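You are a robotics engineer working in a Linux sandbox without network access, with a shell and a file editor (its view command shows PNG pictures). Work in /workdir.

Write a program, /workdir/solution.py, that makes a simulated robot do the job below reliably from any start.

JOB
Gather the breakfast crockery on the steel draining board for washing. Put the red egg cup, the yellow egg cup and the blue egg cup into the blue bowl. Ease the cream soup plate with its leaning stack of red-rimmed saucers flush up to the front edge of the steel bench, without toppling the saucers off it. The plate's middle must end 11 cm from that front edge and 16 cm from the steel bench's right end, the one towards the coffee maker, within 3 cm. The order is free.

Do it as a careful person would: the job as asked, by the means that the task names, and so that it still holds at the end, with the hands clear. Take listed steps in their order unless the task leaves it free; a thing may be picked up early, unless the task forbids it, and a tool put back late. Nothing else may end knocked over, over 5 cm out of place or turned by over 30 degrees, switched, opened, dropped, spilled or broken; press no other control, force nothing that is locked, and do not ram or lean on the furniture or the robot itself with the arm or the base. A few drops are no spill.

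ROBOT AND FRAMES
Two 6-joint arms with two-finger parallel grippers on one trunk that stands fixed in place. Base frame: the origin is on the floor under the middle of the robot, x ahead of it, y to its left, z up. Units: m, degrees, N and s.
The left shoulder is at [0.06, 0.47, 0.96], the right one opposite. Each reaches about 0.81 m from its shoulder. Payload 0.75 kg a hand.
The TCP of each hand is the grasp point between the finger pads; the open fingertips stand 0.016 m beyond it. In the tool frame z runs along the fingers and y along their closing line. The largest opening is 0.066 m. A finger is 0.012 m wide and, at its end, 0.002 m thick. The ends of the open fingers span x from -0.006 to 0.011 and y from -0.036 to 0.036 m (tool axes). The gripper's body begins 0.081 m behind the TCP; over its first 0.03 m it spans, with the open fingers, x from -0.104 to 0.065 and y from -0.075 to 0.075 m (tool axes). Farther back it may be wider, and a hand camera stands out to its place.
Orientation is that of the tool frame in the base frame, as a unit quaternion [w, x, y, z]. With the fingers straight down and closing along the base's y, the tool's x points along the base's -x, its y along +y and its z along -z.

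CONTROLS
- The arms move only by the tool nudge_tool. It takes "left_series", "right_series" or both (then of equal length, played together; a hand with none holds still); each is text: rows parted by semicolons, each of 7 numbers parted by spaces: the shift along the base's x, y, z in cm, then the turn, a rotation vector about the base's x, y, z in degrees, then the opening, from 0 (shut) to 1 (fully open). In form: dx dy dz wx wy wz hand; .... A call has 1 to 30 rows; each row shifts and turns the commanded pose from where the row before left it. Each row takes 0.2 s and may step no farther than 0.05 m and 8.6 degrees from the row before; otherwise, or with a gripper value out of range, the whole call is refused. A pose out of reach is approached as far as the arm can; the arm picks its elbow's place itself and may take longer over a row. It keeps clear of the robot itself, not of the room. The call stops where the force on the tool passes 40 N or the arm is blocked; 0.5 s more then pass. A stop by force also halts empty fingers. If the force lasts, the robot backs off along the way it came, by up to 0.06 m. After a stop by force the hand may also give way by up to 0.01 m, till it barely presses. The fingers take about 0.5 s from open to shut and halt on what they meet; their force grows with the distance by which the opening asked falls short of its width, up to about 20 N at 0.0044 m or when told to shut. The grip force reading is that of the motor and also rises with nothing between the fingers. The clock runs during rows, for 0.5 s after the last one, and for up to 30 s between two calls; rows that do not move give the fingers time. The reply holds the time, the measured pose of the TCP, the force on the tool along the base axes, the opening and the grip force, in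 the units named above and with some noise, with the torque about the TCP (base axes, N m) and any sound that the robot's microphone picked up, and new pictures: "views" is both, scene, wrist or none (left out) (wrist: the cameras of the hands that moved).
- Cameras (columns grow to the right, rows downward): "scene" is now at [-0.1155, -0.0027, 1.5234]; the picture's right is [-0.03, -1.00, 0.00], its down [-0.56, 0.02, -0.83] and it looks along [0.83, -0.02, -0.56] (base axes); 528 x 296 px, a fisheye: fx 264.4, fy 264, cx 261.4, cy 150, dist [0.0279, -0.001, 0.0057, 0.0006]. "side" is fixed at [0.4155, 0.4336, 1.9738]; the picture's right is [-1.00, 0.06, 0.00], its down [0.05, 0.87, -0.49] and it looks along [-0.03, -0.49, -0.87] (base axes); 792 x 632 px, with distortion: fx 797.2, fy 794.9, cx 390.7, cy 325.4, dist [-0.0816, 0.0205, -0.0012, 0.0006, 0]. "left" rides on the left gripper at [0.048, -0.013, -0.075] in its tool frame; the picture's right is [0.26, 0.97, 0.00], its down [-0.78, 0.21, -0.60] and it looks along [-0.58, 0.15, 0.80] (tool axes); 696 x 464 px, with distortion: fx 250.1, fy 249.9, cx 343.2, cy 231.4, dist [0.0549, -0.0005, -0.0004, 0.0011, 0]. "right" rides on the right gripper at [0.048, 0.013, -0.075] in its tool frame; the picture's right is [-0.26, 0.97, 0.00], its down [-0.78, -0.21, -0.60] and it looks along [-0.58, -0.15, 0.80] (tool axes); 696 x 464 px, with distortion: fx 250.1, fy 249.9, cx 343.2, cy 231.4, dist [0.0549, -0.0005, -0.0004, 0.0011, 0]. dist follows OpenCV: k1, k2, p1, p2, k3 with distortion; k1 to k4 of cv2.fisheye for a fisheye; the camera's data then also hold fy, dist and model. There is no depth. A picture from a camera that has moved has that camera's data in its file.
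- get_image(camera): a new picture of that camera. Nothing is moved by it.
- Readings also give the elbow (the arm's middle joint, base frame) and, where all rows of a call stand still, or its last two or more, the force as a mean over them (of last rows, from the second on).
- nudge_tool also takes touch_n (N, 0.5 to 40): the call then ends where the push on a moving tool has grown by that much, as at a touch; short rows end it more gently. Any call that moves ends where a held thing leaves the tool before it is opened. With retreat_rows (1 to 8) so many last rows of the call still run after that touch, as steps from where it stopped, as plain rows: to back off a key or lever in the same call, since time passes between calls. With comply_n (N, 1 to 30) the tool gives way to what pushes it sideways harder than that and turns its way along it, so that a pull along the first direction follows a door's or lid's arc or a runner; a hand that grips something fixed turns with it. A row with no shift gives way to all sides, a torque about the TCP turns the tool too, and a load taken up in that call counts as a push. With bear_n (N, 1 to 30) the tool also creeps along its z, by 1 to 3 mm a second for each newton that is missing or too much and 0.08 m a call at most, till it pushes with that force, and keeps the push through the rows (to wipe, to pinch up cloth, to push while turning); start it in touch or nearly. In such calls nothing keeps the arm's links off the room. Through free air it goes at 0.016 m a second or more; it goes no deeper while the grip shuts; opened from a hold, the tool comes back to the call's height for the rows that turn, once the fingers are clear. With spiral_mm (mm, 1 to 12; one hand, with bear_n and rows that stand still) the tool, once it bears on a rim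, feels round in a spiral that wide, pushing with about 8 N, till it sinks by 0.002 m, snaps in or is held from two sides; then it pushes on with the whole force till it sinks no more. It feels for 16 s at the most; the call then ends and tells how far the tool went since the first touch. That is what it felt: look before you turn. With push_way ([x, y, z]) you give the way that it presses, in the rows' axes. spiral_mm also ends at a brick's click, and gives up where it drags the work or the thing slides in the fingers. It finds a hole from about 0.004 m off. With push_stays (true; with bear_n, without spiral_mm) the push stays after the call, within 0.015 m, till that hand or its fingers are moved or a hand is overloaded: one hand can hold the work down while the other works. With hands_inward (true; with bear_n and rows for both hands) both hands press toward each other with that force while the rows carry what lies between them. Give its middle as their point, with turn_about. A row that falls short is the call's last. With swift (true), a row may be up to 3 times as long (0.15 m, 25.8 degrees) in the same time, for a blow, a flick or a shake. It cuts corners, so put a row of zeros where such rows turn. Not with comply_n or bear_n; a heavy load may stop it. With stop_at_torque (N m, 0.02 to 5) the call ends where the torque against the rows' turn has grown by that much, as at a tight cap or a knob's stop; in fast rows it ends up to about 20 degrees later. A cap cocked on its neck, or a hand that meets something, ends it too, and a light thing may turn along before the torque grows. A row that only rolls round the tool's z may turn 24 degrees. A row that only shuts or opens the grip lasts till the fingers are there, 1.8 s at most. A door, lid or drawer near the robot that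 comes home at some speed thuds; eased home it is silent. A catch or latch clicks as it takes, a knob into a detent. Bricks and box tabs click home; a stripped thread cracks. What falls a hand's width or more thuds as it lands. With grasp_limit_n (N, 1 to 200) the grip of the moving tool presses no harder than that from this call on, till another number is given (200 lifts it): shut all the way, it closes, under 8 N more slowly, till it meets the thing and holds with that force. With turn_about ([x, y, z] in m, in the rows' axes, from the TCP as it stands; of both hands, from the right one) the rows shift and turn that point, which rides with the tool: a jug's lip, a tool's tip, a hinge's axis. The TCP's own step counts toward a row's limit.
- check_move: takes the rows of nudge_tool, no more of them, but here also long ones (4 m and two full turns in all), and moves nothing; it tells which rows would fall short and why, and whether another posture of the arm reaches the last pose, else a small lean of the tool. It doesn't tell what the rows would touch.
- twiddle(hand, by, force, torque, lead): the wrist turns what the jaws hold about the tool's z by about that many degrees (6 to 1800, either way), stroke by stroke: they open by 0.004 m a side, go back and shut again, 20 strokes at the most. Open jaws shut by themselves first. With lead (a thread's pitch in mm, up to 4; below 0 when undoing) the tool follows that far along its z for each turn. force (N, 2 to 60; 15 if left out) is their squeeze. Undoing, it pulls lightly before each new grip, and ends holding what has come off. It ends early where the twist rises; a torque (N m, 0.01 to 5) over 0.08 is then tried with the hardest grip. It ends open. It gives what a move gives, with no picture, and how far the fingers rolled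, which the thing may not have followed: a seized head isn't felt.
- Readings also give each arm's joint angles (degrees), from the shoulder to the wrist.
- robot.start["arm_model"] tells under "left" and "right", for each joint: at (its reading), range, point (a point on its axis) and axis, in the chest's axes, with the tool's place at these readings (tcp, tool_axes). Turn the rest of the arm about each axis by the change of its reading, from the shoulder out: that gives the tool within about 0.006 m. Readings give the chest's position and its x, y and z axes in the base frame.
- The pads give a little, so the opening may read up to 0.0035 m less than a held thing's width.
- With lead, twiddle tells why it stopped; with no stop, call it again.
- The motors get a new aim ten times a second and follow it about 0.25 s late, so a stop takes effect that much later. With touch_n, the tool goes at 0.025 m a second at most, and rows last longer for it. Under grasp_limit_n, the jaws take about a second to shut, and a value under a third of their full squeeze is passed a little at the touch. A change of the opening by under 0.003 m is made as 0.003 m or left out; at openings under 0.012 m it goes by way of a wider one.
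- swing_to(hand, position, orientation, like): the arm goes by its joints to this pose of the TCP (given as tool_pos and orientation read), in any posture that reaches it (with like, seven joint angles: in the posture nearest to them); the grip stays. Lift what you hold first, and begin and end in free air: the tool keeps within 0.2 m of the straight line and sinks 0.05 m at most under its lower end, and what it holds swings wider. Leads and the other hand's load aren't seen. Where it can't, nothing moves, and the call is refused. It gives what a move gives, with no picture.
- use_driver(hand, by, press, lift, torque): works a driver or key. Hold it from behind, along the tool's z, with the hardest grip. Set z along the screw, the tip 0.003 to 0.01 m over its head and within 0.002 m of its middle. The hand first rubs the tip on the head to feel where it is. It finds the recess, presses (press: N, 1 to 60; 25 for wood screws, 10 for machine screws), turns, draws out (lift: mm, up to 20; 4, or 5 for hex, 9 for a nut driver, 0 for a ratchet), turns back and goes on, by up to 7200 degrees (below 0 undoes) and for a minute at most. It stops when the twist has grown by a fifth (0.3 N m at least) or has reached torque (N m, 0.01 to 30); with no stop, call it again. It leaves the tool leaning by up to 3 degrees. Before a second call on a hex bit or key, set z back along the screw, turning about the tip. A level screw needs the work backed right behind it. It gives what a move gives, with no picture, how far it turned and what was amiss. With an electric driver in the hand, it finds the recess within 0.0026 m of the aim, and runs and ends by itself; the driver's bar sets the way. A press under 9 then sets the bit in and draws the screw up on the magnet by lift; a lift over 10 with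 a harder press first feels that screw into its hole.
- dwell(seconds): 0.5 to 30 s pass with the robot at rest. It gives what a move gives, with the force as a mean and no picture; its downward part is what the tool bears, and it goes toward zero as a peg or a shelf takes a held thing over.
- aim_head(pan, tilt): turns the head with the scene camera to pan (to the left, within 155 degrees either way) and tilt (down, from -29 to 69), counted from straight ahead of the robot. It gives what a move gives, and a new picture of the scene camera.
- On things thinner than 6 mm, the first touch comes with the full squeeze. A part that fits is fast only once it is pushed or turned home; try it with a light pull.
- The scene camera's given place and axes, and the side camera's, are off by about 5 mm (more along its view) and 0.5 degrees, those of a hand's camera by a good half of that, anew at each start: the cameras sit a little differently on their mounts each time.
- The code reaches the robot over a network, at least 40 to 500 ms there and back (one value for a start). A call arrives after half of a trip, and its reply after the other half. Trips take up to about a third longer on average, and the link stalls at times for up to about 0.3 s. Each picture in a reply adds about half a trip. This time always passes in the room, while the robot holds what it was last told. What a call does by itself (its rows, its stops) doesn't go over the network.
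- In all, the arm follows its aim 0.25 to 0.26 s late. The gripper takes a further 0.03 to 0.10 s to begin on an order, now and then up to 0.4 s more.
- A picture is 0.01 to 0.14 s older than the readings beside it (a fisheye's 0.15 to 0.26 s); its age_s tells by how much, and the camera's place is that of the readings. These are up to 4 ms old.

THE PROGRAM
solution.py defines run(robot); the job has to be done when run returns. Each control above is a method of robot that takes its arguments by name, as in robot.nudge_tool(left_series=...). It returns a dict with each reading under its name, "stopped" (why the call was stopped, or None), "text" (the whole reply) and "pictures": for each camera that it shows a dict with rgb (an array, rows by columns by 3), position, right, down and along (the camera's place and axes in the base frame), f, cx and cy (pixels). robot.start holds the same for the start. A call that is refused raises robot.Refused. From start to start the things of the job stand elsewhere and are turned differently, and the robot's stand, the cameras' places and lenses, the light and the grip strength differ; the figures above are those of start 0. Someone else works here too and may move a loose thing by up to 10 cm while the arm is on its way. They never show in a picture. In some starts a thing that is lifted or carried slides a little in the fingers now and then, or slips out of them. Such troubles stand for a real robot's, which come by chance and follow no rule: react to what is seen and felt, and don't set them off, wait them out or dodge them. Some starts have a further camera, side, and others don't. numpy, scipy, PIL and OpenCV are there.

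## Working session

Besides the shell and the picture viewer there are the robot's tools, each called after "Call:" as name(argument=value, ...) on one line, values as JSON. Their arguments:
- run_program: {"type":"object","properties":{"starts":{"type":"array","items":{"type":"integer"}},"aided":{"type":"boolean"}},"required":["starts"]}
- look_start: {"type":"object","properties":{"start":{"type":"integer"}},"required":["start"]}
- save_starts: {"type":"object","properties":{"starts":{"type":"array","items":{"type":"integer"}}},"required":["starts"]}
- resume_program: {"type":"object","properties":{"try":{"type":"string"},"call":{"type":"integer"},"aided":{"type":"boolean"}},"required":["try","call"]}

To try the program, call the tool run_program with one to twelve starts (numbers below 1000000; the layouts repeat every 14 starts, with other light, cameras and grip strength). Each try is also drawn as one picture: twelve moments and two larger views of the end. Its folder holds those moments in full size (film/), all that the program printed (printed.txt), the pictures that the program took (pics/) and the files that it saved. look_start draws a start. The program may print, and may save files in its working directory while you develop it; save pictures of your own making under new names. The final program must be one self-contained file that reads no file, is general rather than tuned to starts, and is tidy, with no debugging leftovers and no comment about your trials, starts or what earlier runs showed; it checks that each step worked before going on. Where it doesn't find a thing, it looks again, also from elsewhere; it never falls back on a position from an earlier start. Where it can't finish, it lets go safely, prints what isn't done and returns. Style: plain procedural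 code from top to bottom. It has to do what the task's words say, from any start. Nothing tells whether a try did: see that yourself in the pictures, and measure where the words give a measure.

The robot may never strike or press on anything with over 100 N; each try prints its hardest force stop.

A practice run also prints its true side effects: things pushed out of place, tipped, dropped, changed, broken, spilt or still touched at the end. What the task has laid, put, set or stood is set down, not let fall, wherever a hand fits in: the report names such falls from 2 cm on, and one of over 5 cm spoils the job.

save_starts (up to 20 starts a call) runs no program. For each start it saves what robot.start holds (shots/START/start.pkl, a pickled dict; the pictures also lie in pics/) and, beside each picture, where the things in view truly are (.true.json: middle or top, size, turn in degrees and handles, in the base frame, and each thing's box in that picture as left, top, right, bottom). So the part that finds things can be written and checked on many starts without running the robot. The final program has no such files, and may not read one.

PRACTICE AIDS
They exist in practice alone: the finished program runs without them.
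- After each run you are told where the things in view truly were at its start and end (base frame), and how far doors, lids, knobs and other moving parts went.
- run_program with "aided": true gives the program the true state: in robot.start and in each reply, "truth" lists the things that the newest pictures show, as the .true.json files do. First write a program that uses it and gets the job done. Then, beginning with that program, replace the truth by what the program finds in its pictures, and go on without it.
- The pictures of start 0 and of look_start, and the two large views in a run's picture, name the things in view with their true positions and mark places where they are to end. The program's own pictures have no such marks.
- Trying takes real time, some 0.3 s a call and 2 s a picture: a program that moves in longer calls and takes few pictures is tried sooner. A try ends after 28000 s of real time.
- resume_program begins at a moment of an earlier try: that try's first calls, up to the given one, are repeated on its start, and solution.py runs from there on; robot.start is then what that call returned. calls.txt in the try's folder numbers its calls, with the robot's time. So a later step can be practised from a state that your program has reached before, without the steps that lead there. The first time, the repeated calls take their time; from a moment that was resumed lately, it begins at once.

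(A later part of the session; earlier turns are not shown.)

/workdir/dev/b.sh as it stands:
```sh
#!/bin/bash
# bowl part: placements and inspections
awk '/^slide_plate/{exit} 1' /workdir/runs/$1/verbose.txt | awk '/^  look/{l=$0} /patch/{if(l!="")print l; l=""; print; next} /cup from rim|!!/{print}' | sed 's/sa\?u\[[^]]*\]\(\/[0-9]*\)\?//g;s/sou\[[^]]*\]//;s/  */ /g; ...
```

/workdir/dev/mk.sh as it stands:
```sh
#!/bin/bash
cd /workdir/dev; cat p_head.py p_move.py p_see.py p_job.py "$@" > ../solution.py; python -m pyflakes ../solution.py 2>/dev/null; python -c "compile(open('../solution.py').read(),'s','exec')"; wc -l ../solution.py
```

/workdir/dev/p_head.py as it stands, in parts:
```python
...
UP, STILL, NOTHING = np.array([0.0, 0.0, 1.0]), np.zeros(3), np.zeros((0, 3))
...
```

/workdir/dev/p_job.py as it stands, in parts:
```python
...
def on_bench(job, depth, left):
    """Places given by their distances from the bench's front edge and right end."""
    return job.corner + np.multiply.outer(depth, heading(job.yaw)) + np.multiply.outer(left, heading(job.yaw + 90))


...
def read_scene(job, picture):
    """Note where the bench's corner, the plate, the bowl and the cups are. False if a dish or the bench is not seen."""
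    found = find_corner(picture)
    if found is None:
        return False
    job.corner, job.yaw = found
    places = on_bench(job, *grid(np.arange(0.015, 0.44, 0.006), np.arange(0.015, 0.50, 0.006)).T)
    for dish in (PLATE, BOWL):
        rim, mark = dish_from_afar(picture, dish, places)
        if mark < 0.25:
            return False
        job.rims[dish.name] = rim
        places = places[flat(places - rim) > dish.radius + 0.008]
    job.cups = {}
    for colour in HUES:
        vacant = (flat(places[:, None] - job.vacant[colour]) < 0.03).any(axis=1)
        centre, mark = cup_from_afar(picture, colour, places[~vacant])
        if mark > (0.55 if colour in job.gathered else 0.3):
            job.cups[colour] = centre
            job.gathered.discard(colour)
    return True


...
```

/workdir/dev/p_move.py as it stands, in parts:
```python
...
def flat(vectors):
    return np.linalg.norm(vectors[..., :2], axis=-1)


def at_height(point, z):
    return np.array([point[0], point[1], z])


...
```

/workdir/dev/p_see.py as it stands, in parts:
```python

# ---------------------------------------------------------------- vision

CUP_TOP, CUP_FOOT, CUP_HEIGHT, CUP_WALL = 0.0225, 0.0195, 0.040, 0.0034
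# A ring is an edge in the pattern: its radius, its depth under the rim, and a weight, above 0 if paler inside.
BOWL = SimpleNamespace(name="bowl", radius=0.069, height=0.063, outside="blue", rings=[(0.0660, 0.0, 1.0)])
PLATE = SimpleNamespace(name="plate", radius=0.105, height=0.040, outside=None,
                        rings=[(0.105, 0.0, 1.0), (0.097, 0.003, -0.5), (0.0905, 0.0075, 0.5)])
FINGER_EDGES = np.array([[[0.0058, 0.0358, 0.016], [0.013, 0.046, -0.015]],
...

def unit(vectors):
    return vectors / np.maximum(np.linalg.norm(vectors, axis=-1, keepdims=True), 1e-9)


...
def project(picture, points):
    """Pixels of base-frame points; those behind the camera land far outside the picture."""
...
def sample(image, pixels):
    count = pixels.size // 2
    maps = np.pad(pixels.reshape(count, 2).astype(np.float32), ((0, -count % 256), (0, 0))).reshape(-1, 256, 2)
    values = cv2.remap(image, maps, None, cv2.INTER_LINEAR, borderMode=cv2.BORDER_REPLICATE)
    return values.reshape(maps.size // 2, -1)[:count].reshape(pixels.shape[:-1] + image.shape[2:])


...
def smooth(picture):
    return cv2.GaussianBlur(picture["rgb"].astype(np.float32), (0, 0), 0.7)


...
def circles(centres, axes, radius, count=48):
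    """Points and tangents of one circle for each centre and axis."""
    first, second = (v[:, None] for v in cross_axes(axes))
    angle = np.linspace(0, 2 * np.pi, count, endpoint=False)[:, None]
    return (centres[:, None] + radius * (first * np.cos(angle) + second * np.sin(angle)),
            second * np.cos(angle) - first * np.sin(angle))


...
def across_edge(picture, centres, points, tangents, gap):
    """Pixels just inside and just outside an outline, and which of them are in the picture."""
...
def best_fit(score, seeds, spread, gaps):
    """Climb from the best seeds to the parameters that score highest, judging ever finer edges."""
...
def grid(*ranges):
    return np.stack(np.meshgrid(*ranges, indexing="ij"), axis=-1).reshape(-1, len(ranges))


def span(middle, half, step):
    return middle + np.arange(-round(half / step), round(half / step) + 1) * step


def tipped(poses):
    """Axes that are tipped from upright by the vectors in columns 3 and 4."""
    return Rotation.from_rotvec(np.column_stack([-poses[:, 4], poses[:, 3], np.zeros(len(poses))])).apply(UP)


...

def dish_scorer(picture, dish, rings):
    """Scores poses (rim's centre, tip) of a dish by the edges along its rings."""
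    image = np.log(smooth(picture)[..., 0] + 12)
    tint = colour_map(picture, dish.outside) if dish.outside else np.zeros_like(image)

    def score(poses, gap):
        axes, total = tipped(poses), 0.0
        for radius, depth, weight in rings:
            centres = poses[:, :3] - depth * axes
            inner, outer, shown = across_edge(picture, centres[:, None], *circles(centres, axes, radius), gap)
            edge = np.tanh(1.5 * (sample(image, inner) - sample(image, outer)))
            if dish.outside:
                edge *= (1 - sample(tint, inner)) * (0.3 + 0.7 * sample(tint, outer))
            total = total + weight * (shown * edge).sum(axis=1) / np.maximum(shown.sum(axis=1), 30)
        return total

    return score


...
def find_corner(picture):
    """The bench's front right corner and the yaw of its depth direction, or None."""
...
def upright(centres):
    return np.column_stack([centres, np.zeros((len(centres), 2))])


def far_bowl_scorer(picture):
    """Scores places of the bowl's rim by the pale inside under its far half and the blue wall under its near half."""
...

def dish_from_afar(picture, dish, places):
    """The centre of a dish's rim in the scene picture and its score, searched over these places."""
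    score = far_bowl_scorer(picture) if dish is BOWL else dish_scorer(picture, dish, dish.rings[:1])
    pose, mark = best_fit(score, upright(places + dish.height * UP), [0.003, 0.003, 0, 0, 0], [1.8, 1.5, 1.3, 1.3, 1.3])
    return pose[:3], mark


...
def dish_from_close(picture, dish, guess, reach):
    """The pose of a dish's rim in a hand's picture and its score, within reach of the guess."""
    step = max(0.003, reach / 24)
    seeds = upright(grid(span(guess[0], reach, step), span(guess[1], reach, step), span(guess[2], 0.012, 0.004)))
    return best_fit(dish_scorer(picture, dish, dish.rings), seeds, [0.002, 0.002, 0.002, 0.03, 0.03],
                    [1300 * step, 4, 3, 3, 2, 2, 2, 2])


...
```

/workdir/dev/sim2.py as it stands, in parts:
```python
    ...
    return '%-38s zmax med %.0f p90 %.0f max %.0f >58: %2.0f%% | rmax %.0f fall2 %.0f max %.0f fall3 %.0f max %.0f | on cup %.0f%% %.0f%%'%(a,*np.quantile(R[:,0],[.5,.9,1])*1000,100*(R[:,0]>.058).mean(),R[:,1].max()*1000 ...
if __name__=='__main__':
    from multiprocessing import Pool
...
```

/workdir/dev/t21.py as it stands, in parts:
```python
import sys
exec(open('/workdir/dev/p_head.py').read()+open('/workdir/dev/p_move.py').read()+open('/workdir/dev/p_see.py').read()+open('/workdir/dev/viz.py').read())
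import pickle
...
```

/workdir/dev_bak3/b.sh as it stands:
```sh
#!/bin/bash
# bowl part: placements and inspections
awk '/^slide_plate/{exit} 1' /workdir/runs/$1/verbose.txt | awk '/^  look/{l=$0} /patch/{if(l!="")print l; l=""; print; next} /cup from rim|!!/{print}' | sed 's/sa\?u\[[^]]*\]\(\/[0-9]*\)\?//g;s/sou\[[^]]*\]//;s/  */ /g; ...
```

View /workdir/m_a.png

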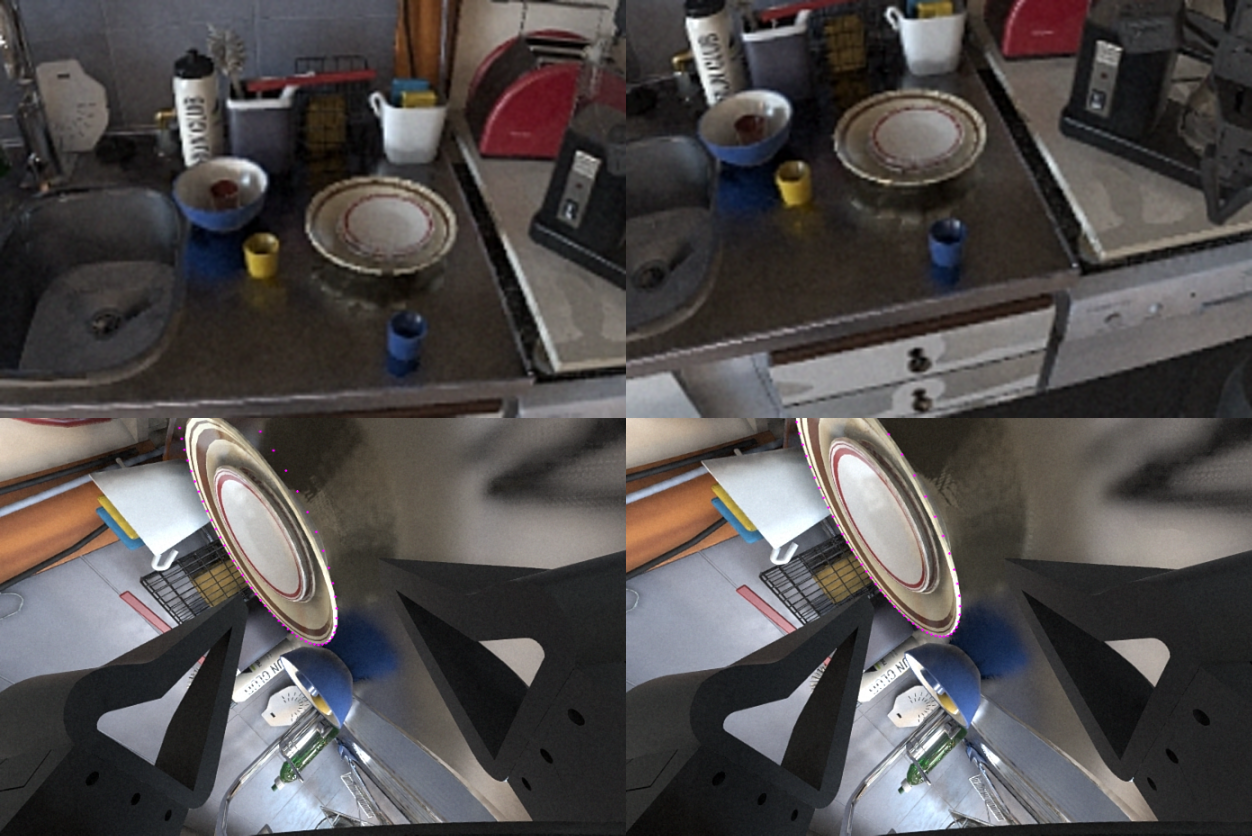

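```bash
cd /workdir/dev; nproc; cat > t22.py <<'E'
import sys,glob,pickle,time
exec(open('/workdir/dev/p_head.py').read()+open('/workdir/dev/p_move.py').read()+open('/workdir/dev/p_see.py').read())
from multiprocessing import Pool
cv2.setNumThreads(1)
def variants(p,dish,guess):
    out=[]
    t=time.time(); x,m=dish_from_close(p,dish,guess,0.036); out.append((x,m,time.time()-t))
    score=dish_scorer(p,dish,dish.rings)
    # B: second pass round the first result with tips
    t=time.time(); seeds=grid(*[span(v,0.012,0.004) for v in x[:3]],span(0,0.09,0.03),span(0,0.09,0.03))
    y,n=best_fit(score,seeds,[0.002,0.002,0.002,0.02,0.02],[3,3,3,2,2,2,2,2]); out.append((y,n,time.time()-t))
    # C: thorough reference
    t=time.time(); best=max(out,key=lambda o:o[1])[:2]
    for k in range(3):
        r=np.random.default_rng(k); seeds=best[0]+r.normal(size=(6000,5))*[0.007,0.007,0.007,0.04,0.04]
        best=max(best,best_fit(score,seeds,[0.002,0.002,0.002,0.02,0.02],[3,3,2,2,2,2,2,2,2]),key=lambda o:o[1])
    out.append((*best,time.time()-t)); return out
def work(f):
    L=pickle.load(open(f,'rb')); res=[]
    for k,l in enumerate(L):
        for fit in l['fits']:
            if fit[0]=='dish' and fit[1]=='plate':
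                res.append((f.split('/')[3],k,fit[3],variants(l['pic'],PLATE,at_height(fit[2][:3]+[0.005,-0.004,0],0.94))))
    return res
if __name__=='__main__':
    R=sum(Pool(4).map(work,sorted(glob.glob('/workdir/runs/01[5-7]_*/log.pkl'))),[])
    np.set_printoptions(precision=0,suppress=True)
    for run,k,m0,v in R:
        d=[np.linalg.norm(o[0][:3]-v[2][0][:3])*1000 for o in v[:2]]
        if max(d)>3 or m0<v[2][1]-0.15: print(run,k,'logged %.2f'%m0,'A %.2f B %.2f ref %.2f'%tuple(o[1] for o in v),'dist',np.array(d))
    print(len(R),np.mean([[o[2] for o in r[3]] for r in R],axis=0)*1000)
E
timeout 550 python t22.py
```

```text
2
015_start13 33 logged 0.99 A 1.27 B 1.35 ref 1.35 dist [4. 0.]
016_start105 25 logged 0.81 A 0.81 B 1.43 ref 1.43 dist [20.  0.]
016_start105 26 logged 0.91 A 0.86 B 1.32 ref 1.35 dist [28.  6.]
016_start111 25 logged 0.87 A 0.80 B 0.86 ref 1.37 dist [34. 23.]
016_start111 26 logged 0.81 A 0.81 B 1.20 ref 1.25 dist [22.  4.]
017_start25 40 logged 1.08 A 1.07 B 1.08 ref 1.08 dist [5. 0.]
017_start27 35 logged 1.02 A 1.03 B 1.45 ref 1.45 dist [15.  0.]
017_start27 36 logged 1.05 A 1.05 B 1.23 ref 1.23 dist [15.  0.]
56 [ 637. 1616. 2328.]
```

```bash
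cd /workdir/dev; cat > t22.py <<'E'
import sys,glob,pickle,time
exec(open('/workdir/dev/p_head.py').read()+open('/workdir/dev/p_move.py').read()+open('/workdir/dev/p_see.py').read())
from multiprocessing import Pool
cv2.setNumThreads(1)
def variants(p,dish,guess):
    out=[]; score=dish_scorer(p,dish,dish.rings); outer=dish_scorer(p,dish,dish.rings[:1]); step=0.003; reach=0.036
    seeds=upright(grid(span(guess[0], reach, step), span(guess[1], reach, step), span(guess[2], 0.012, 0.004)))
    def T(f):
        t=time.time(); x,m=f(); out.append((x,m,time.time()-t)); return x
    def second(x): return best_fit(score,grid(*[span(v,0.012,0.004) for v in x[:3]],span(0,0.09,0.03),span(0,0.09,0.03)),[0.002,0.002,0.002,0.02,0.02],[3,3,3,2,2,2,2,2])
    # D: outer ring first
    x=T(lambda: best_fit(score,[best_fit(outer,seeds,[0.003,0.003,0.003,0.04,0.04],[5,4,4,3,3,3])[0]],[0.002,0.002,0.002,0.02,0.02],[3,3,3,2,2,2,2,2]))
    # E: tips in the seeds, coarser grid
    s5=grid(span(guess[0], reach, 0.006), span(guess[1], reach, 0.006), span(guess[2], 0.012, 0.006),span(0,0.06,0.06),span(0,0.06,0.06))
    T(lambda: best_fit(score,s5,[0.003,0.003,0.003,0.03,0.03],[5,4,4,3,3,3,2,2,2,2]))
    # F: longer climb
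    T(lambda: best_fit(score,seeds,[0.006,0.006,0.006,0.06,0.06],[4,4,4,3,3,3,2,2,2,2]))
    # G: repeated climbs
    def G():
        s=seeds
        for _ in range(3):
            x,m=best_fit(score,s,[0.005,0.005,0.005,0.05,0.05],[4,4,3,3,3,2,2,2,2]); s=[x]
        return x,m
    T(G)
    def ref():
        best=max(out,key=lambda o:o[1])[:2]
        for k in range(2):
            r=np.random.default_rng(k); s=best[0]+r.normal(size=(6000,5))*[0.007,0.007,0.007,0.04,0.04]
            best=max(best,best_fit(score,s,[0.002,0.002,0.002,0.02,0.02],[3,3,2,2,2,2,2,2,2]),key=lambda o:o[1])
        return best
    T(ref); return out
def work(f):
    L=pickle.load(open(f,'rb')); res=[]
    for k,l in enumerate(L):
        for fit in l['fits']:
            if fit[0]=='dish' and fit[1]=='plate':
                res.append((f.split('/')[3],k,fit[3],variants(l['pic'],PLATE,at_height(fit[2][:3]+[0.005,-0.004,0],0.94))))
    return res
if __name__=='__main__':
    R=sum(Pool(2).map(work,sorted(glob.glob('/workdir/runs/01[5-7]_*/log.pkl'))),[])
    np.set_printoptions(precision=0,suppress=True)
    for run,k,m0,v in R:
        d=[np.linalg.norm(o[0][:3]-v[-1][0][:3])*1000 for o in v[:-1]]
        if max(d)>3: print(run,k,' '.join('%.2f'%o[1] for o in v),'dist',np.array(d))
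    print(len(R),np.mean([[o[2] for o in r[3]] for r in R],axis=0)*1000, sorted(round(r[3][-1][1],2) for r in R)[:8])
E
timeout 570 python t22.py
```

```text
015_start11 31 1.11 1.11 1.07 1.10 1.11 dist [0. 1. 6. 0.]
015_start13 34 1.13 1.13 1.00 1.12 1.13 dist [ 0.  0. 10.  1.]
015_start9 26 1.13 1.12 1.12 1.13 1.13 dist [0. 4. 4. 0.]
016_start105 25 0.79 1.43 0.80 1.12 1.43 dist [41.  0. 14.  7.]
016_start105 26 0.92 1.35 1.10 1.35 1.35 dist [23.  0. 18.  0.]
016_start106 30 1.12 1.09 1.11 1.11 1.12 dist [ 1. 10.  2.  0.]
016_start110 26 1.30 1.29 1.29 1.29 1.30 dist [0. 1. 1. 4.]
016_start111 25 0.77 1.37 0.87 0.87 1.37 dist [42.  0. 27. 28.]
016_start111 26 0.74 1.25 0.82 0.83 1.25 dist [34.  0. 22. 22.]
017_start25 40 1.08 1.08 1.07 1.07 1.08 dist [0. 1. 6. 5.]
017_start27 36 1.23 1.23 1.07 1.23 1.23 dist [0. 0. 9. 0.]
56 [255. 563. 399. 688. 924.] [np.float64(1.08), np.float64(1.1), np.float64(1.11), np.float64(1.11), np.float64(1.12), np.float64(1.12), np.float64(1.12), np.float64(1.13)]
```

```bash
cd /workdir/dev; python - <<'E'
s=open('t22.py').read()
a=s.index("    # D: outer"); b=s.index("    def ref():")
s=s[:a]+'''    s5=grid(span(guess[0], reach, step), span(guess[1], reach, step), span(guess[2], 0.012, 0.004),span(0,0.06,0.06),span(0,0.06,0.06))
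    x=T(lambda: best_fit(score,s5,[0.002,0.002,0.002,0.03,0.03],[3.9,4,3,3,2,2,2,2]))
    T(lambda: best_fit(score,[x],[0.002,0.002,0.002,0.03,0.03],[3,3,2,2,2,2,2,2]))
    s6=grid(span(guess[0], reach, 0.004), span(guess[1], reach, 0.004), span(guess[2], 0.012, 0.004),span(0,0.08,0.04),span(0,0.08,0.04))
    T(lambda: best_fit(score,s6,[0.002,0.002,0.002,0.03,0.03],[3.9,4,3,3,2,2,2,2]))
'''+s[b:]
open('t23.py','w').write(s)
E
timeout 570 python t23.py
```

```text
015_start11 31 1.07 1.10 1.11 1.11 dist [6. 1. 0.]
016_start105 26 1.35 1.35 1.33 1.35 dist [1. 0. 4.]
017_start25 40 1.07 1.07 1.07 1.08 dist [5. 5. 5.]
56 [2225.  143. 3493.  986.] [np.float64(1.08), np.float64(1.11), np.float64(1.11), np.float64(1.12), np.float64(1.12), np.float64(1.12), np.float64(1.12), np.float64(1.13)]
```

```bash
cd /workdir/dev; cat > t24.py <<'E'
import sys,glob,pickle,time,json
exec(open('/workdir/dev/p_head.py').read()+open('/workdir/dev/p_move.py').read()+open('/workdir/dev/p_see.py').read()+open('/workdir/dev/p_job.py').read())
from multiprocessing import Pool
cv2.setNumThreads(1)
def far_plate_scorer(picture):
    light = smooth(picture)
    image = np.log(light[..., 0] + 12)
    def score(poses, gap):
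        rims, axes = poses[:, :3], tipped(poses)
        points, tangents = circles(rims, axes, PLATE.radius)
        inner, outer, shown = across_edge(picture, rims[:, None], points, tangents, gap)
        outside = sample(image, outer)
        edge = np.tanh(1.5 * (sample(image, inner) - outside))
        face = np.tanh(1.5 * (sample(image, project(picture, points + 0.25 * (rims[:, None] - points) - 0.015 * UP)) - outside))
        return (shown * (edge + face) / 2).mean(axis=1)
    return score
def thin_scorer(picture):
    image = np.log(smooth(picture)[..., 0] + 12)
    def score(poses, gap):
        rims, axes = poses[:, :3], tipped(poses)
        points, tangents = circles(rims, axes, PLATE.radius - 0.003)
        inner, outer, shown = across_edge(picture, rims[:, None], points, tangents, 2*gap)
        edge = np.tanh(1.5 * (sample(image, (inner+outer)/2) - sample(image, outer)))
        return (shown * edge).mean(axis=1)
    return score
def work(f):
    L=pickle.load(open(f,'rb')); res=[]; sc=[(k,l) for k,l in enumerate(L) if l['cam']=='scene']
    pick=[sc[0],sc[len(sc)//2],sc[-1]]+([x for x in sc if x[0] in (20,21,22)] if '017_start24' in f else [])
    for k,l in pick:
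        p=l['pic']; c=find_corner(p)
        if c is None: res.append((f,k,None)); continue
        job=SimpleNamespace(corner=c[0],yaw=c[1])
        places = on_bench(job, *grid(np.arange(0.015, 0.44, 0.006), np.arange(0.015, 0.50, 0.006)).T)
        o=[]
        for score in (dish_scorer(p,PLATE,PLATE.rings[:1]),far_plate_scorer(p),thin_scorer(p),far_bowl_scorer(p)):
            h=0.04 if len(o)<3 else 0.063
            x,m=best_fit(score, upright(places + h * UP), [0.003, 0.003, 0, 0, 0], [1.8, 1.5, 1.3, 1.3, 1.3])
            y,n=best_fit(score, upright(places[flat(places-x[:3])>0.08] + h * UP), [0.003, 0.003, 0, 0, 0], [1.8, 1.5, 1.3, 1.3, 1.3])
            o.append((m,n,*(x[:2]-c[0][:2])))
        res.append((f.split('/')[3],k,np.array(o)))
    return res
if __name__=='__main__':
    R=sum(Pool(2).map(work,sorted(glob.glob('/workdir/runs/01[4-7]_*/log.pkl'))),[])
    pickle.dump(R,open('/tmp/t24.pkl','wb'))
    print('no corner',[r[:2] for r in R if r[2] is None]); R=[r for r in R if r[2] is not None]
    A=np.array([r[2] for r in R]); np.set_printoptions(precision=2,suppress=True,linewidth=200)
    for i,n in enumerate(['ring','ring+face','thin','bowl']):
        print(n,'best',np.sort(A[:,i,0])[:5],'false',np.sort(A[:,i,1])[-5:],'margin',np.sort(A[:,i,0]-A[:,i,1])[:6])
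        if i<3:
            far=A[:,i,2]>0.2; e=1000*(A[:,i,2:]-np.where(far[:,None],[0.26,0.15],[0.11,0.16])); ok=np.abs(e).max(axis=1)<50
            print('   far',e[far&ok].mean(0),e[far&ok].std(0),'near',e[~far&ok].mean(0),e[~far&ok].std(0),'bad',(~ok).sum())
E
timeout 570 python t24.py
```

```text
no corner []
ring best [0.38 0.38 0.41 0.41 0.41] false [0.42 0.42 0.42 0.43 0.44] margin [-0.    0.01  0.02  0.02  0.03  0.07]
   far [0.73 0.4 ] [4.75 3.08] near [-3.69 -0.53] [3.54 2.73] bad 4
ring+face best [0.39 0.4  0.42 0.42 0.42] false [0.45 0.45 0.45 0.46 0.48] margin [-0.04 -0.03 -0.01  0.03  0.04  0.04]
   far [-0.52  1.17] [3.32 4.41] near [-3.73 -1.87] [4.67 7.41] bad 4
thin best [0.64 0.65 0.66 0.67 0.68] false [0.39 0.39 0.4  0.4  0.41] margin [0.34 0.36 0.36 0.37 0.37 0.37]
   far [1.25 0.67] [3.84 2.84] near [-3.79 -0.53] [3.53 2.66] bad 0
bowl best [0.38 0.39 0.39 0.4  0.41] false [0.17 0.18 0.18 0.19 0.2 ] margin [0.19 0.28 0.28 0.3  0.3  0.32]
```

```bash
cd /workdir/dev; python - <<'E'
def sub(f,a,b):
    s=open(f).read(); assert s.count(a)==1,(f,a,s.count(a)); open(f,'w').write(s.replace(a,b))
sub('p_see.py','''BOWL = SimpleNamespace(name="bowl", radius=0.069, height=0.063, outside="blue", rings=[(0.0660, 0.0, 1.0)])
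PLATE = SimpleNamespace(name="plate", radius=0.105, height=0.040, outside=None,
''','''BOWL = SimpleNamespace(name="bowl", radius=0.069, height=0.063, outside="blue", least_mark=0.25, tips=[0.0],
                       rings=[(0.0660, 0.0, 1.0)])
PLATE = SimpleNamespace(name="plate", radius=0.105, height=0.040, outside=None, least_mark=0.45, tips=[-0.06, 0, 0.06],
''')
sub('p_see.py','def dish_scorer(picture, dish, rings):','def dish_scorer(picture, dish):')
sub('p_see.py','for radius, depth, weight in rings:','for radius, depth, weight in dish.rings:')
sub('p_see.py','''def dish_from_afar(picture, dish, places):''','''def far_plate_scorer(picture):
    """Scores places of the plate's rim by how much paler that thin line is than what lies outside it."""
    image = np.log(smooth(picture)[..., 0] + 12)

    def score(poses, gap):
        rims = poses[:, :3]
        points, tangents = circles(rims, tipped(poses), PLATE.radius - 0.003)
        inner, outer, shown = across_edge(picture, rims[:, None], points, tangents, 2 * gap)
        return (shown * np.tanh(1.5 * (sample(image, (inner + outer) / 2) - sample(image, outer)))).mean(axis=1)

    return score


def dish_from_afar(picture, dish, places):''')
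sub('p_see.py','else dish_scorer(picture, dish, dish.rings[:1])','else far_plate_scorer(picture)')
sub('p_see.py','''    seeds = upright(grid(span(guess[0], reach, step), span(guess[1], reach, step), span(guess[2], 0.012, 0.004)))
    return best_fit(dish_scorer(picture, dish, dish.rings), seeds,''','''    seeds = grid(span(guess[0], reach, step), span(guess[1], reach, step), span(guess[2], 0.012, 0.004),
                 dish.tips, dish.tips)
    return best_fit(dish_scorer(picture, dish), seeds,''')
sub('p_job.py','        if mark < 0.25:\n            return False','        if mark < dish.least_mark:\n            return False')
E
grep -n 'dish_scorer' p_*.py; awk 'length>120{print FILENAME": "FNR": "length}' p_*.py; ./b.sh 017_start22 | cut -c1-200; grep -n -A12 'DROP blue' ../runs/017_start22/verbose.txt | sed 's/sa\?u\[[^]]*\]\(\/[0-9]*\)\?//g;s/sou\[[^]]*\]//;s/  */ /g' | cut -c1-150 | tail -8
```

```text
p_see.py:183:def dish_scorer(picture, dish):
p_see.py:291:    return best_fit(dish_scorer(picture, dish), seeds, [0.002, 0.002, 0.002, 0.03, 0.03],

 !! the red egg cup slipped out of the fingers
 lowered t72 [439 92 947] err [0 -1 -1] cup from rim [14 -8 -33] aside -1
 look 11 left egg[325 -41 920] bow[427 95 932] egg[439 89 924] egg[278 61 920]  patch red 186 [10 -2]
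 !! the yellow egg cup slipped out of the fingers
 lowered t164 [396 98 969] err [0 2 1] cup from rim [-34 0 -12] aside 17
 look 23 left egg[325 -41 920] bow[424 94 932] egg[441 88 927]/9 egg[403 102 937]/12  patch red 178 [21 -6] patch yellow 244 [-22 18]
 !! the blue egg cup slipped out of the fingers
 lowered t266 [402 65 971] err [-1 0 6] cup from rim [-18 -36 2] aside 19
 look 36 left egg[401 55 946]/43 bow[419 84 932] egg[440 79 930]/24 egg[401 96 935]/25  patch red 230 [27 -2] patch yellow 282 [-14 21] patch blue 432 [-26 -30]

141- scene True [ 240 -262] {'plate': [500, -112], 'bowl': [430, 84], 'blue': [336, 5]} [0.06, 0.27, 0.42] {'red', 'yellow'} way [-150 10]
142-pick_cup left blue 15
143- l t233 to [ 288 22 1036] tilt15 err [ 0 3 -7] F23 w65.5 
144- look 29 left egg[336 17 921]/86 bow[424 94 932] egg[441 88 927]/9 egg[403 103 937]/12 
145- cup blue [329 25 925] [18. 2.] 0.49 err [-7 8 4]
146- cup blue [330 25 926] [-78. -32.] 0.93 err [-6 8 5]
147- l t237 to [ 284 7 1032] tilt15 err [-2 -4 0] F32 w65.5 
148- look 30 left egg[336 17 921]/86 bow[424 94 932] egg[441 88 927]/9 egg[403 103 937]/12 
```

```bash
cd /workdir/dev; python - <<'E'
import re,glob,ast
import numpy as np
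g=[];r=[]
for f in glob.glob('/workdir/runs/01[5-7]_*/verbose.txt'):
    for l in open(f):
        m=re.search(r"scene True .*?(\{'plate.*?\}) (\[[^]]*\]) (set\(\)|\{.*?\})",l)
        if m:
            d=ast.literal_eval(m[1]); marks=ast.literal_eval(m[2])
            for c,k in zip(['red','yellow','blue'],marks): (r if c in d else g).append((k,c,f.split('/')[3]))
print('absent max',sorted(g)[-6:]); print('present min',sorted(r)[:6]); print(len(g),len(r))
E
cat > p_head.py <<'E'
"""Put three egg cups into the bowl and draw the soup plate with its saucers to the bench's front edge.

Each round looks the bench over with the head camera and does the next step that is still open: one cup into
the bowl, or the plate to its goal. The hands' cameras guide every grip and check what the bowl holds.
Lengths are in metres; yaws and tilts are in degrees. Places on the bench are given as their distances from
its front edge and from its right end.
"""
from types import SimpleNamespace

import cv2
import numpy as np
from scipy.spatial.transform import Rotation

UP, STILL, NOTHING = np.array([0.0, 0.0, 1.0]), np.zeros(3), np.zeros((0, 3))

# The robot.
FULL_OPENING = 0.066
HAND_LENGTH = 0.20                      # from the wrist to the TCP
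WRIST_REACH = 0.600                     # from the shoulder to the wrist
PICKING_REACH = 0.675                   # a cup farther from the shoulder is fetched by the other arm
JOINTS = [0, 1, 3, 4, 5, 6]             # the readings that belong to moving joints
PARKING = {"left": np.array([0.22, 0.42, 1.15]), "right": np.array([0.17, -0.33, 1.15])}
HEAD_AIMS = [(-5, 45), (-15, 52), (8, 40)]
# One half of the open hand as spheres in tool axes (centre, radius): a finger, the camera and the body.
HALF_HAND = np.vstack([np.linspace([0.000, 0.034, 0.012, 0.005], [0.008, 0.046, -0.052, 0.019], 9),
                       [0.053, 0.014, -0.082, 0.020], [0.015, 0.060, -0.095, 0.020]])
# Edges of one open finger as its camera sees them, and a point within it, in tool axes.
FINGER_EDGES = np.array([[[0.0058, 0.0358, 0.016], [0.013, 0.046, -0.015]],
                         [[0.0058, 0.033, 0.016], [-0.004, 0.033, 0.016]],
                         [[-0.004, 0.033, 0.016], [-0.0161, 0.0356, -0.030]]])
FINGER_BODY = np.array([0.003, 0.038, -0.005])

# The bench and the crockery.
BENCH_Z = 0.90
COFFEE_MAKER = (0.20, -0.22, 0.17)      # place and radius of the room that it takes up
CUP_TOP, CUP_FOOT, CUP_HEIGHT, CUP_WALL = 0.0225, 0.0195, 0.040, 0.0034
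HUES = {"red": 2.0, "yellow": 50.0, "blue": 222.0}
SATURATIONS = {"red": (0.25, 0.5), "yellow": (0.3, 0.55), "blue": (0.08, 0.3)}
# A ring is an edge in a dish's pattern: its radius, its depth under the rim, and a weight, above 0 if paler inside.
BOWL = SimpleNamespace(name="bowl", radius=0.069, height=0.063, outside="blue", least_mark=0.25, tips=[0.0],
                       rings=[(0.0660, 0.0, 1.0)])
PLATE = SimpleNamespace(name="plate", radius=0.105, height=0.040, outside=None, least_mark=0.45, tips=[-0.06, 0, 0.06],
                        rings=[(0.105, 0.0, 1.0), (0.097, 0.003, -0.5), (0.0905, 0.0075, 0.5)])
BOWL_WALL = ([0.0, 0.033, 0.046, 0.057, 0.063, 0.066], [0.057, 0.057, 0.043, 0.029, 0.015, 0.0])  # radii, depths
FILLING_DEPTH = 0.019                   # of the top of a cup in the bowl, under the rim

# The handling.
CARRY_Z = 1.025
APPROACH = [0.10, 0.05, 0.0]            # heights over a cup from which the hand looks at it
GRIP_HEIGHT = 0.016                     # of the TCP over the centre of a standing cup
CUP_GRIP, RIM_GRIP, LOST_GRIP = (0.033, 0.05), (0.0007, 0.02), 0.025  # what the shut fingers read
PINCH_RADIUS, PINCH_TILT, PINCH_OPENING = 0.100, 55, 0.044
PLATE_GOAL, PLATE_TOLERANCE = (0.11, 0.16), 0.015
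DISAGREEMENT = np.array([0.015, 0.03, 0.0])  # the most by which head and hand place the same thing apart
SEARCH_PLACES = [(0.10, 0.33), (0.10, 0.12), (0.26, 0.30), (0.24, 0.16)]
ROUNDS, SEARCHES = 16, 4


class Setback(Exception):
    """A step did not work; the robot recovers, looks anew and tries again."""

E
python - <<'E'
s=open('/workdir/dev/p_see.py').read()
a=s.index('CUP_TOP, CUP_FOOT'); b=s.index('def unit(')
open('/workdir/dev/p_see.py','w').write('\n\n# ---------------------------------------------------------------- vision\n\n'+s[b:])
E
./mk.sh; awk 'length>120{print FILENAME": "FNR": "length}' ../solution.py; grep -n -B3 -A3 '^# -----' ../solution.py | head -40; python - <<'E'
# same constants as before
import numpy as np
a={};b={}
exec(''.join(open('/workdir/dev_bak3/'+f).read() for f in ['p_head.py','p_move.py','p_see.py','p_job.py']),a); exec(open('/workdir/solution.py').read(),b)
for k in set(a)|set(b):
    if k.isupper() and repr(a.get(k))!=repr(b.get(k)): print('differs',k)
E
```

```text
absent max [(0.31, 'yellow', '016_start103'), (0.32, 'yellow', '015_start14'), (0.32, 'yellow', '016_start103'), (0.33, 'yellow', '016_start103'), (0.42, 'blue', '016_start104'), (0.43, 'blue', '016_start104')]
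present min [(0.42, 'blue', '017_start22'), (0.5, 'yellow', '017_start24'), (0.53, 'blue', '017_start23'), (0.53, 'yellow', '017_start24'), (0.54, 'red', '017_start27'), (0.55, 'red', '016_start100')]
299 235
1054 ../solution.py
60-    """A step did not work; the robot recovers, looks anew and tries again."""
61-
62-
63:# ---------------------------------------------------------------- arm motion
64-
65-def turn(vector):
66-    return Rotation.from_rotvec(vector).as_matrix()
--
232-    return job.now[hand + "_grip_width"]
233-
234-
235:# ---------------------------------------------------------------- vision
236-
237-def unit(vectors):
238-    return vectors / np.maximum(np.linalg.norm(vectors, axis=-1, keepdims=True), 1e-9)
--
554-    return np.vstack([patch, (patch + patch.mean(axis=0)) / 2]) if len(patch) else NOTHING
555-
556-
557:# ---------------------------------------------------------------- finding things
558-
559-def on_bench(job, depth, left):
560-    """Places given by their distances from the bench's front edge and right end."""
--
680-        load.centre, load.axis = (pose[:3] - position) @ tool, axis_of(pose) @ tool
681-
682-
683:# ---------------------------------------------------------------- planning
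684-
685-def nearest_hand(job, point):
686-    return min(job.arms, key=lambda hand: flat(point - job.arms[hand].shoulder))
--
792-    return at_height(on_bench(job, *PLATE_GOAL) - job.rims["plate"], 0.0)
793-
794-
795:# ---------------------------------------------------------------- handling the cups
796-
797-def rise(job, hand):
798-    """Straight up to carrying height, drawing back only as far as the arm's reach demands."""
--
differs BOWL
differs CUP_GRIP
differs PLATE
differs GRIP_HEIGHT
differs RIM_GRIP
differs LOST_GRIP
differs GRIP_DEPTH
```

Call:
run_program(starts=[112,113,114,115,116,117,118,119,120,121,122,123], aided=false)

```text
start 112: the program ran to its end; ended at 263 s after 139 calls; force stops 0; side effects: none; picture: runs/018_start112/film.png
truly, at the start (base frame, m): egg cup middle [0.399, -0.258, 0.92], turned -163.0 degrees; bowl middle [0.56, 0.074, 0.932], turned 163.0 degrees; egg cup middle [0.41, 0.062, 0.92], turned 26.0 degrees; egg cup middle [0.445, -0.05, 0.92], turned -105.0 degrees; soup plate middle [0.6, -0.15, 0.92], turned -90.0 degrees; steel draining board top [0.55, -0.08, 0.9], turned -90.0 degrees; coffee maker switch middle [0.524, -0.386, 1.01], turned to -0.0 degrees (shut 0.0, open 24.0); saucer middle [0.605, -0.161, 0.925], turned -90.0 degrees; small jar middle [0.43, -0.378, 0.851], turned -90.0 degrees; saucer middle [0.6, -0.156, 0.916], turned -90.0 degrees; coffee maker middle [0.504, -0.505, 1.076], turned -136.0 degrees; filter holder middle [0.444, -0.571, 1.15], turned -116.0 degrees; coffee maker water arm with the filter lid middle [0.465, -0.55, 1.228], turned to 0.0 degrees (shut 0.0, open 75.0); coffee jug middle [0.446, -0.578, 1.024], turned -104.0 degrees; pull-out bread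 board middle [0.591, -0.097, 0.836], slid to 0.0 (shut 0.0, open 0.32); dishwasher power button middle [0.346, -0.383, 0.757], slid to -0.0 (shut 0.0, open 0.004)
truly, at the end (base frame, m): egg cup middle [0.531, 0.052, 0.941], turned -130.0 degrees; bowl middle [0.545, 0.074, 0.932], turned 173.0 degrees; egg cup middle [0.566, 0.072, 0.929], turned 49.0 degrees; egg cup middle [0.531, 0.095, 0.939], turned -80.0 degrees; soup plate middle [0.446, -0.135, 0.92], turned -87.0 degrees; steel draining board top [0.55, -0.08, 0.9], turned -90.0 degrees; filter holder middle [0.444, -0.571, 1.15], turned -116.0 degrees; coffee maker water arm with the filter lid middle [0.465, -0.55, 1.228], turned to 0.0 degrees (shut 0.0, open 75.0); coffee maker switch middle [0.524, -0.386, 1.01], turned to -0.0 degrees (shut 0.0, open 24.0); coffee jug middle [0.446, -0.578, 1.024], turned -104.0 degrees; small jar middle [0.43, -0.378, 0.851], turned -90.0 degrees; saucer middle [0.453, -0.147, 0.925], turned -89.0 degrees; saucer middle [0.448, -0.142, 0.916], turned -89.0 degrees; coffee maker middle [0.504, -0.505, 1.076], turned -136.0 degrees; dishwasher power button middle [0.346, -0.383, 0.757], slid to -0.0 (shut 0.0, open 0.004)
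truly, parts that move: coffee maker switch turns from 0 (shut) to 24 (open) degrees: -0 at the start, -0 to -0 on the way, -0 at the end; coffee maker water arm with the filter lid turns from 0 (shut) to 75 (open) degrees: 0 at the start, 0 to 0 on the way, 0 at the end; pull-out bread board slides from 0 (shut) to 320 (open) mm: 0 at the start, 0 to 0 on the way, 0 at the end; dishwasher power button slides from 0 (shut) to 4 (open) mm: -0 at the start, -0 to -0 on the way, -0 at the end; dishwasher start button slides from 0 (shut) to 4 (open) mm: -0 at the start, -0 to -0 on the way, -0 at the end; top sink bench drawer slides from 0 (shut) to 380 (open) mm: 0 at the start, 0 to 0 on the way, 0 at the end; second sink bench drawer slides from 0 (shut) to 380 (open) mm: 0 at the start, 0 to 0 on the way, 0 at the end
Done.

start 113: the program ran to its end; ended at 268 s after 151 calls; force stops 0; side effects: none; picture: runs/018_start113/film.png
truly, at the start (base frame, m): egg cup middle [0.371, -0.266, 0.92], turned 87.0 degrees; bowl middle [0.55, 0.053, 0.932], turned 93.0 degrees; egg cup middle [0.406, 0.029, 0.92], turned -52.0 degrees; egg cup middle [0.382, -0.047, 0.92], turned -101.0 degrees; soup plate middle [0.55, -0.15, 0.92], turned -90.0 degrees; steel draining board top [0.5, -0.08, 0.9], turned -90.0 degrees; saucer middle [0.555, -0.161, 0.925], turned -90.0 degrees; saucer middle [0.55, -0.156, 0.916], turned -90.0 degrees; small jar middle [0.38, -0.378, 0.851], turned -90.0 degrees; coffee maker middle [0.454, -0.505, 1.076], turned -136.0 degrees; filter holder middle [0.394, -0.571, 1.15], turned -116.0 degrees; coffee maker water arm with the filter lid middle [0.415, -0.55, 1.228], turned to 0.0 degrees (shut 0.0, open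 75.0); coffee jug middle [0.396, -0.578, 1.024], turned -104.0 degrees; pull-out bread board middle [0.541, -0.097, 0.836], slid to 0.0 (shut 0.0, open 0.32); coffee maker tank lid middle [0.576, -0.488, 1.274], turned to 100.0 degrees (shut 0.0, open 105.0); dishwasher power button middle [0.296, -0.383, 0.757], slid to -0.0 (shut 0.0, open 0.004)
truly, at the end (base frame, m): egg cup middle [0.531, 0.025, 0.957], turned 140.0 degrees; bowl middle [0.551, 0.058, 0.932], turned 89.0 degrees; egg cup middle [0.565, 0.053, 0.924], turned -48.0 degrees; egg cup middle [0.526, 0.067, 0.94], turned -59.0 degrees; soup plate middle [0.399, -0.138, 0.92], turned -93.0 degrees; steel draining board top [0.5, -0.08, 0.9], turned -90.0 degrees; filter holder middle [0.394, -0.571, 1.15], turned -116.0 degrees; coffee maker water arm with the filter lid middle [0.415, -0.55, 1.228], turned to 0.0 degrees (shut 0.0, open 75.0); coffee maker switch middle [0.474, -0.386, 1.01], turned to -0.0 degrees (shut 0.0, open 24.0); coffee jug middle [0.396, -0.578, 1.024], turned -104.0 degrees; small jar middle [0.38, -0.378, 0.851], turned -90.0 degrees; saucer middle [0.406, -0.14, 0.924], turned -83.0 degrees; saucer middle [0.404, -0.139, 0.916], turned -82.0 degrees; coffee maker middle [0.454, -0.505, 1.076], turned -136.0 degrees; dishwasher power button middle [0.296, -0.383, 0.757], slid to -0.0 (shut 0.0, open 0.004); dishwasher start button middle [0.296, -0.455, 0.757], slid to -0.0 (shut 0.0, open 0.004)
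truly, parts that move: coffee maker water arm with the filter lid turns from 0 (shut) to 75 (open) degrees: 0 at the start, 0 to 0 on the way, 0 at the end; pull-out bread board slides from 0 (shut) to 320 (open) mm: 0 at the start, 0 to 0 on the way, 0 at the end; coffee maker tank lid turns from 0 (shut) to 105 (open) degrees: 100 at the start, 100 to 100 on the way, 100 at the end; dishwasher power button slides from 0 (shut) to 4 (open) mm: -0 at the start, -0 to -0 on the way, -0 at the end; dishwasher start button slides from 0 (shut) to 4 (open) mm: -0 at the start, -0 to -0 on the way, -0 at the end; coffee maker switch turns from 0 (shut) to 24 (open) degrees: -0 at the start, -0 to -0 on the way, -0 at the end; top sink bench drawer slides from 0 (shut) to 380 (open) mm: 0 at the start, 0 to 0 on the way, 0 at the end; second sink bench drawer slides from 0 (shut) to 380 (open) mm: 0 at the start, 0 to 0 on the way, 0 at the end
Done.

start 114: the program ran to its end; ended at 264 s after 140 calls; force stops 0; side effects: none; picture: runs/018_start114/film.png
truly, at the start (base frame, m): egg cup middle [0.305, -0.252, 0.92], turned -79.0 degrees; bowl middle [0.515, 0.069, 0.932], turned -11.0 degrees; egg cup middle [0.357, 0.001, 0.92], turned 97.0 degrees; egg cup middle [0.279, -0.037, 0.92], turned 149.0 degrees; soup plate middle [0.5, -0.15, 0.92], turned -90.0 degrees; steel draining board top [0.45, -0.08, 0.9], turned -90.0 degrees; coffee maker switch middle [0.424, -0.386, 1.01], turned to -0.0 degrees (shut 0.0, open 24.0); saucer middle [0.505, -0.161, 0.925], turned -90.0 degrees; saucer middle [0.5, -0.156, 0.916], turned -90.0 degrees; coffee maker middle [0.404, -0.505, 1.076], turned -136.0 degrees; small jar middle [0.33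, -0.378, 0.851], turned -90.0 degrees; coffee maker water arm with the filter lid middle [0.365, -0.55, 1.228], turned to 0.0 degrees (shut 0.0, open 75.0); filter holder middle [0.344, -0.571, 1.15], turned -116.0 degrees; coffee jug middle [0.346, -0.578, 1.024], turned -104.0 degrees; coffee maker tank lid middle [0.526, -0.488, 1.274], turned to 100.0 degrees (shut 0.0, open 105.0); pull-out bread board middle [0.491, -0.096, 0.836], slid to 0.0 (shut 0.0, open 0.32)
truly, at the end (base frame, m): egg cup middle [0.482, 0.045, 0.942], turned -36.0 degrees; bowl middle [0.501, 0.065, 0.932], turned -1.0 degrees; egg cup middle [0.488, 0.087, 0.94], turned 140.0 degrees; egg cup middle [0.519, 0.061, 0.929], turned 168.0 degrees; soup plate middle [0.349, -0.147, 0.92], turned -91.0 degrees; steel draining board top [0.45, -0.08, 0.9], turned -90.0 degrees; filter holder middle [0.344, -0.571, 1.15], turned -116.0 degrees; coffee maker switch middle [0.424, -0.386, 1.01], turned to -0.0 degrees (shut 0.0, open 24.0); coffee maker water arm with the filter lid middle [0.365, -0.55, 1.228], turned to 0.0 degrees (shut 0.0, open 75.0); coffee jug middle [0.346, -0.578, 1.024], turned -104.0 degrees; coffee maker middle [0.404, -0.505, 1.076], turned -136.0 degrees; saucer middle [0.361, -0.152, 0.925], turned -87.0 degrees; saucer middle [0.356, -0.148, 0.917], turned -87.0 degrees; small jar middle [0.33, -0.378, 0.851], turned -90.0 degrees; coffee maker tank lid middle [0.526, -0.488, 1.274], turned to 100.0 degrees (shut 0.0, open 105.0); dishwasher power button middle [0.246, -0.383, 0.757], slid to -0.0 (shut 0.0, open 0.004)
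truly, parts that move: coffee maker switch turns from 0 (shut) to 24 (open) degrees: -0 at the start, -0 to -0 on the way, -0 at the end; coffee maker water arm with the filter lid turns from 0 (shut) to 75 (open) degrees: 0 at the start, 0 to 0 on the way, 0 at the end; coffee maker tank lid turns from 0 (shut) to 105 (open) degrees: 100 at the start, 100 to 100 on the way, 100 at the end; pull-out bread board slides from 0 (shut) to 320 (open) mm: 0 at the start, 0 to 0 on the way, 0 at the end; dishwasher power button slides from 0 (shut) to 4 (open) mm: -0 at the start, -0 to -0 on the way, -0 at the end; dishwasher start button slides from 0 (shut) to 4 (open) mm: -0 at the start, -0 to -0 on the way, -0 at the end; top sink bench drawer slides from 0 (shut) to 380 (open) mm: 0 at the start, 0 to 0 on the way, 0 at the end; second sink bench drawer slides from 0 (shut) to 380 (open) mm: 0 at the start, 0 to 0 on the way, 0 at the end
Done.

start 115: the program ran to its end; ended at 218 s after 118 calls; force stops 0; side effects: none; picture: runs/018_start115/film.png
truly, at the start (base frame, m): egg cup middle [0.296, -0.1, 0.92], turned -81.0 degrees; bowl middle [0.555, 0.105, 0.932], turned 179.0 degrees; egg cup middle [0.347, 0.138, 0.92], turned -159.0 degrees; egg cup middle [0.283, 0.033, 0.92], turned 67.0 degrees; soup plate middle [0.5, -0.1, 0.92], turned -90.0 degrees; steel draining board top [0.45, -0.03, 0.9], turned -90.0 degrees; coffee maker switch middle [0.424, -0.336, 1.01], turned to -0.0 degrees (shut 0.0, open 24.0); saucer middle [0.505, -0.111, 0.925], turned -90.0 degrees; saucer middle [0.5, -0.106, 0.916], turned -90.0 degrees; small jar middle [0.33, -0.328, 0.851], turned -90.0 degrees; coffee maker middle [0.404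, -0.455, 1.076], turned -136.0 degrees; pull-out bread board middle [0.491, -0.047, 0.836], slid to 0.0 (shut 0.0, open 0.32); coffee maker water arm with the filter lid middle [0.365, -0.5, 1.228], turned to 0.0 degrees (shut 0.0, open 75.0); filter holder middle [0.344, -0.521, 1.15], turned -116.0 degrees; coffee maker tank lid middle [0.526, -0.438, 1.274], turned to 100.0 degrees (shut 0.0, open 105.0); coffee jug middle [0.346, -0.528, 1.024], turned -104.0 degrees
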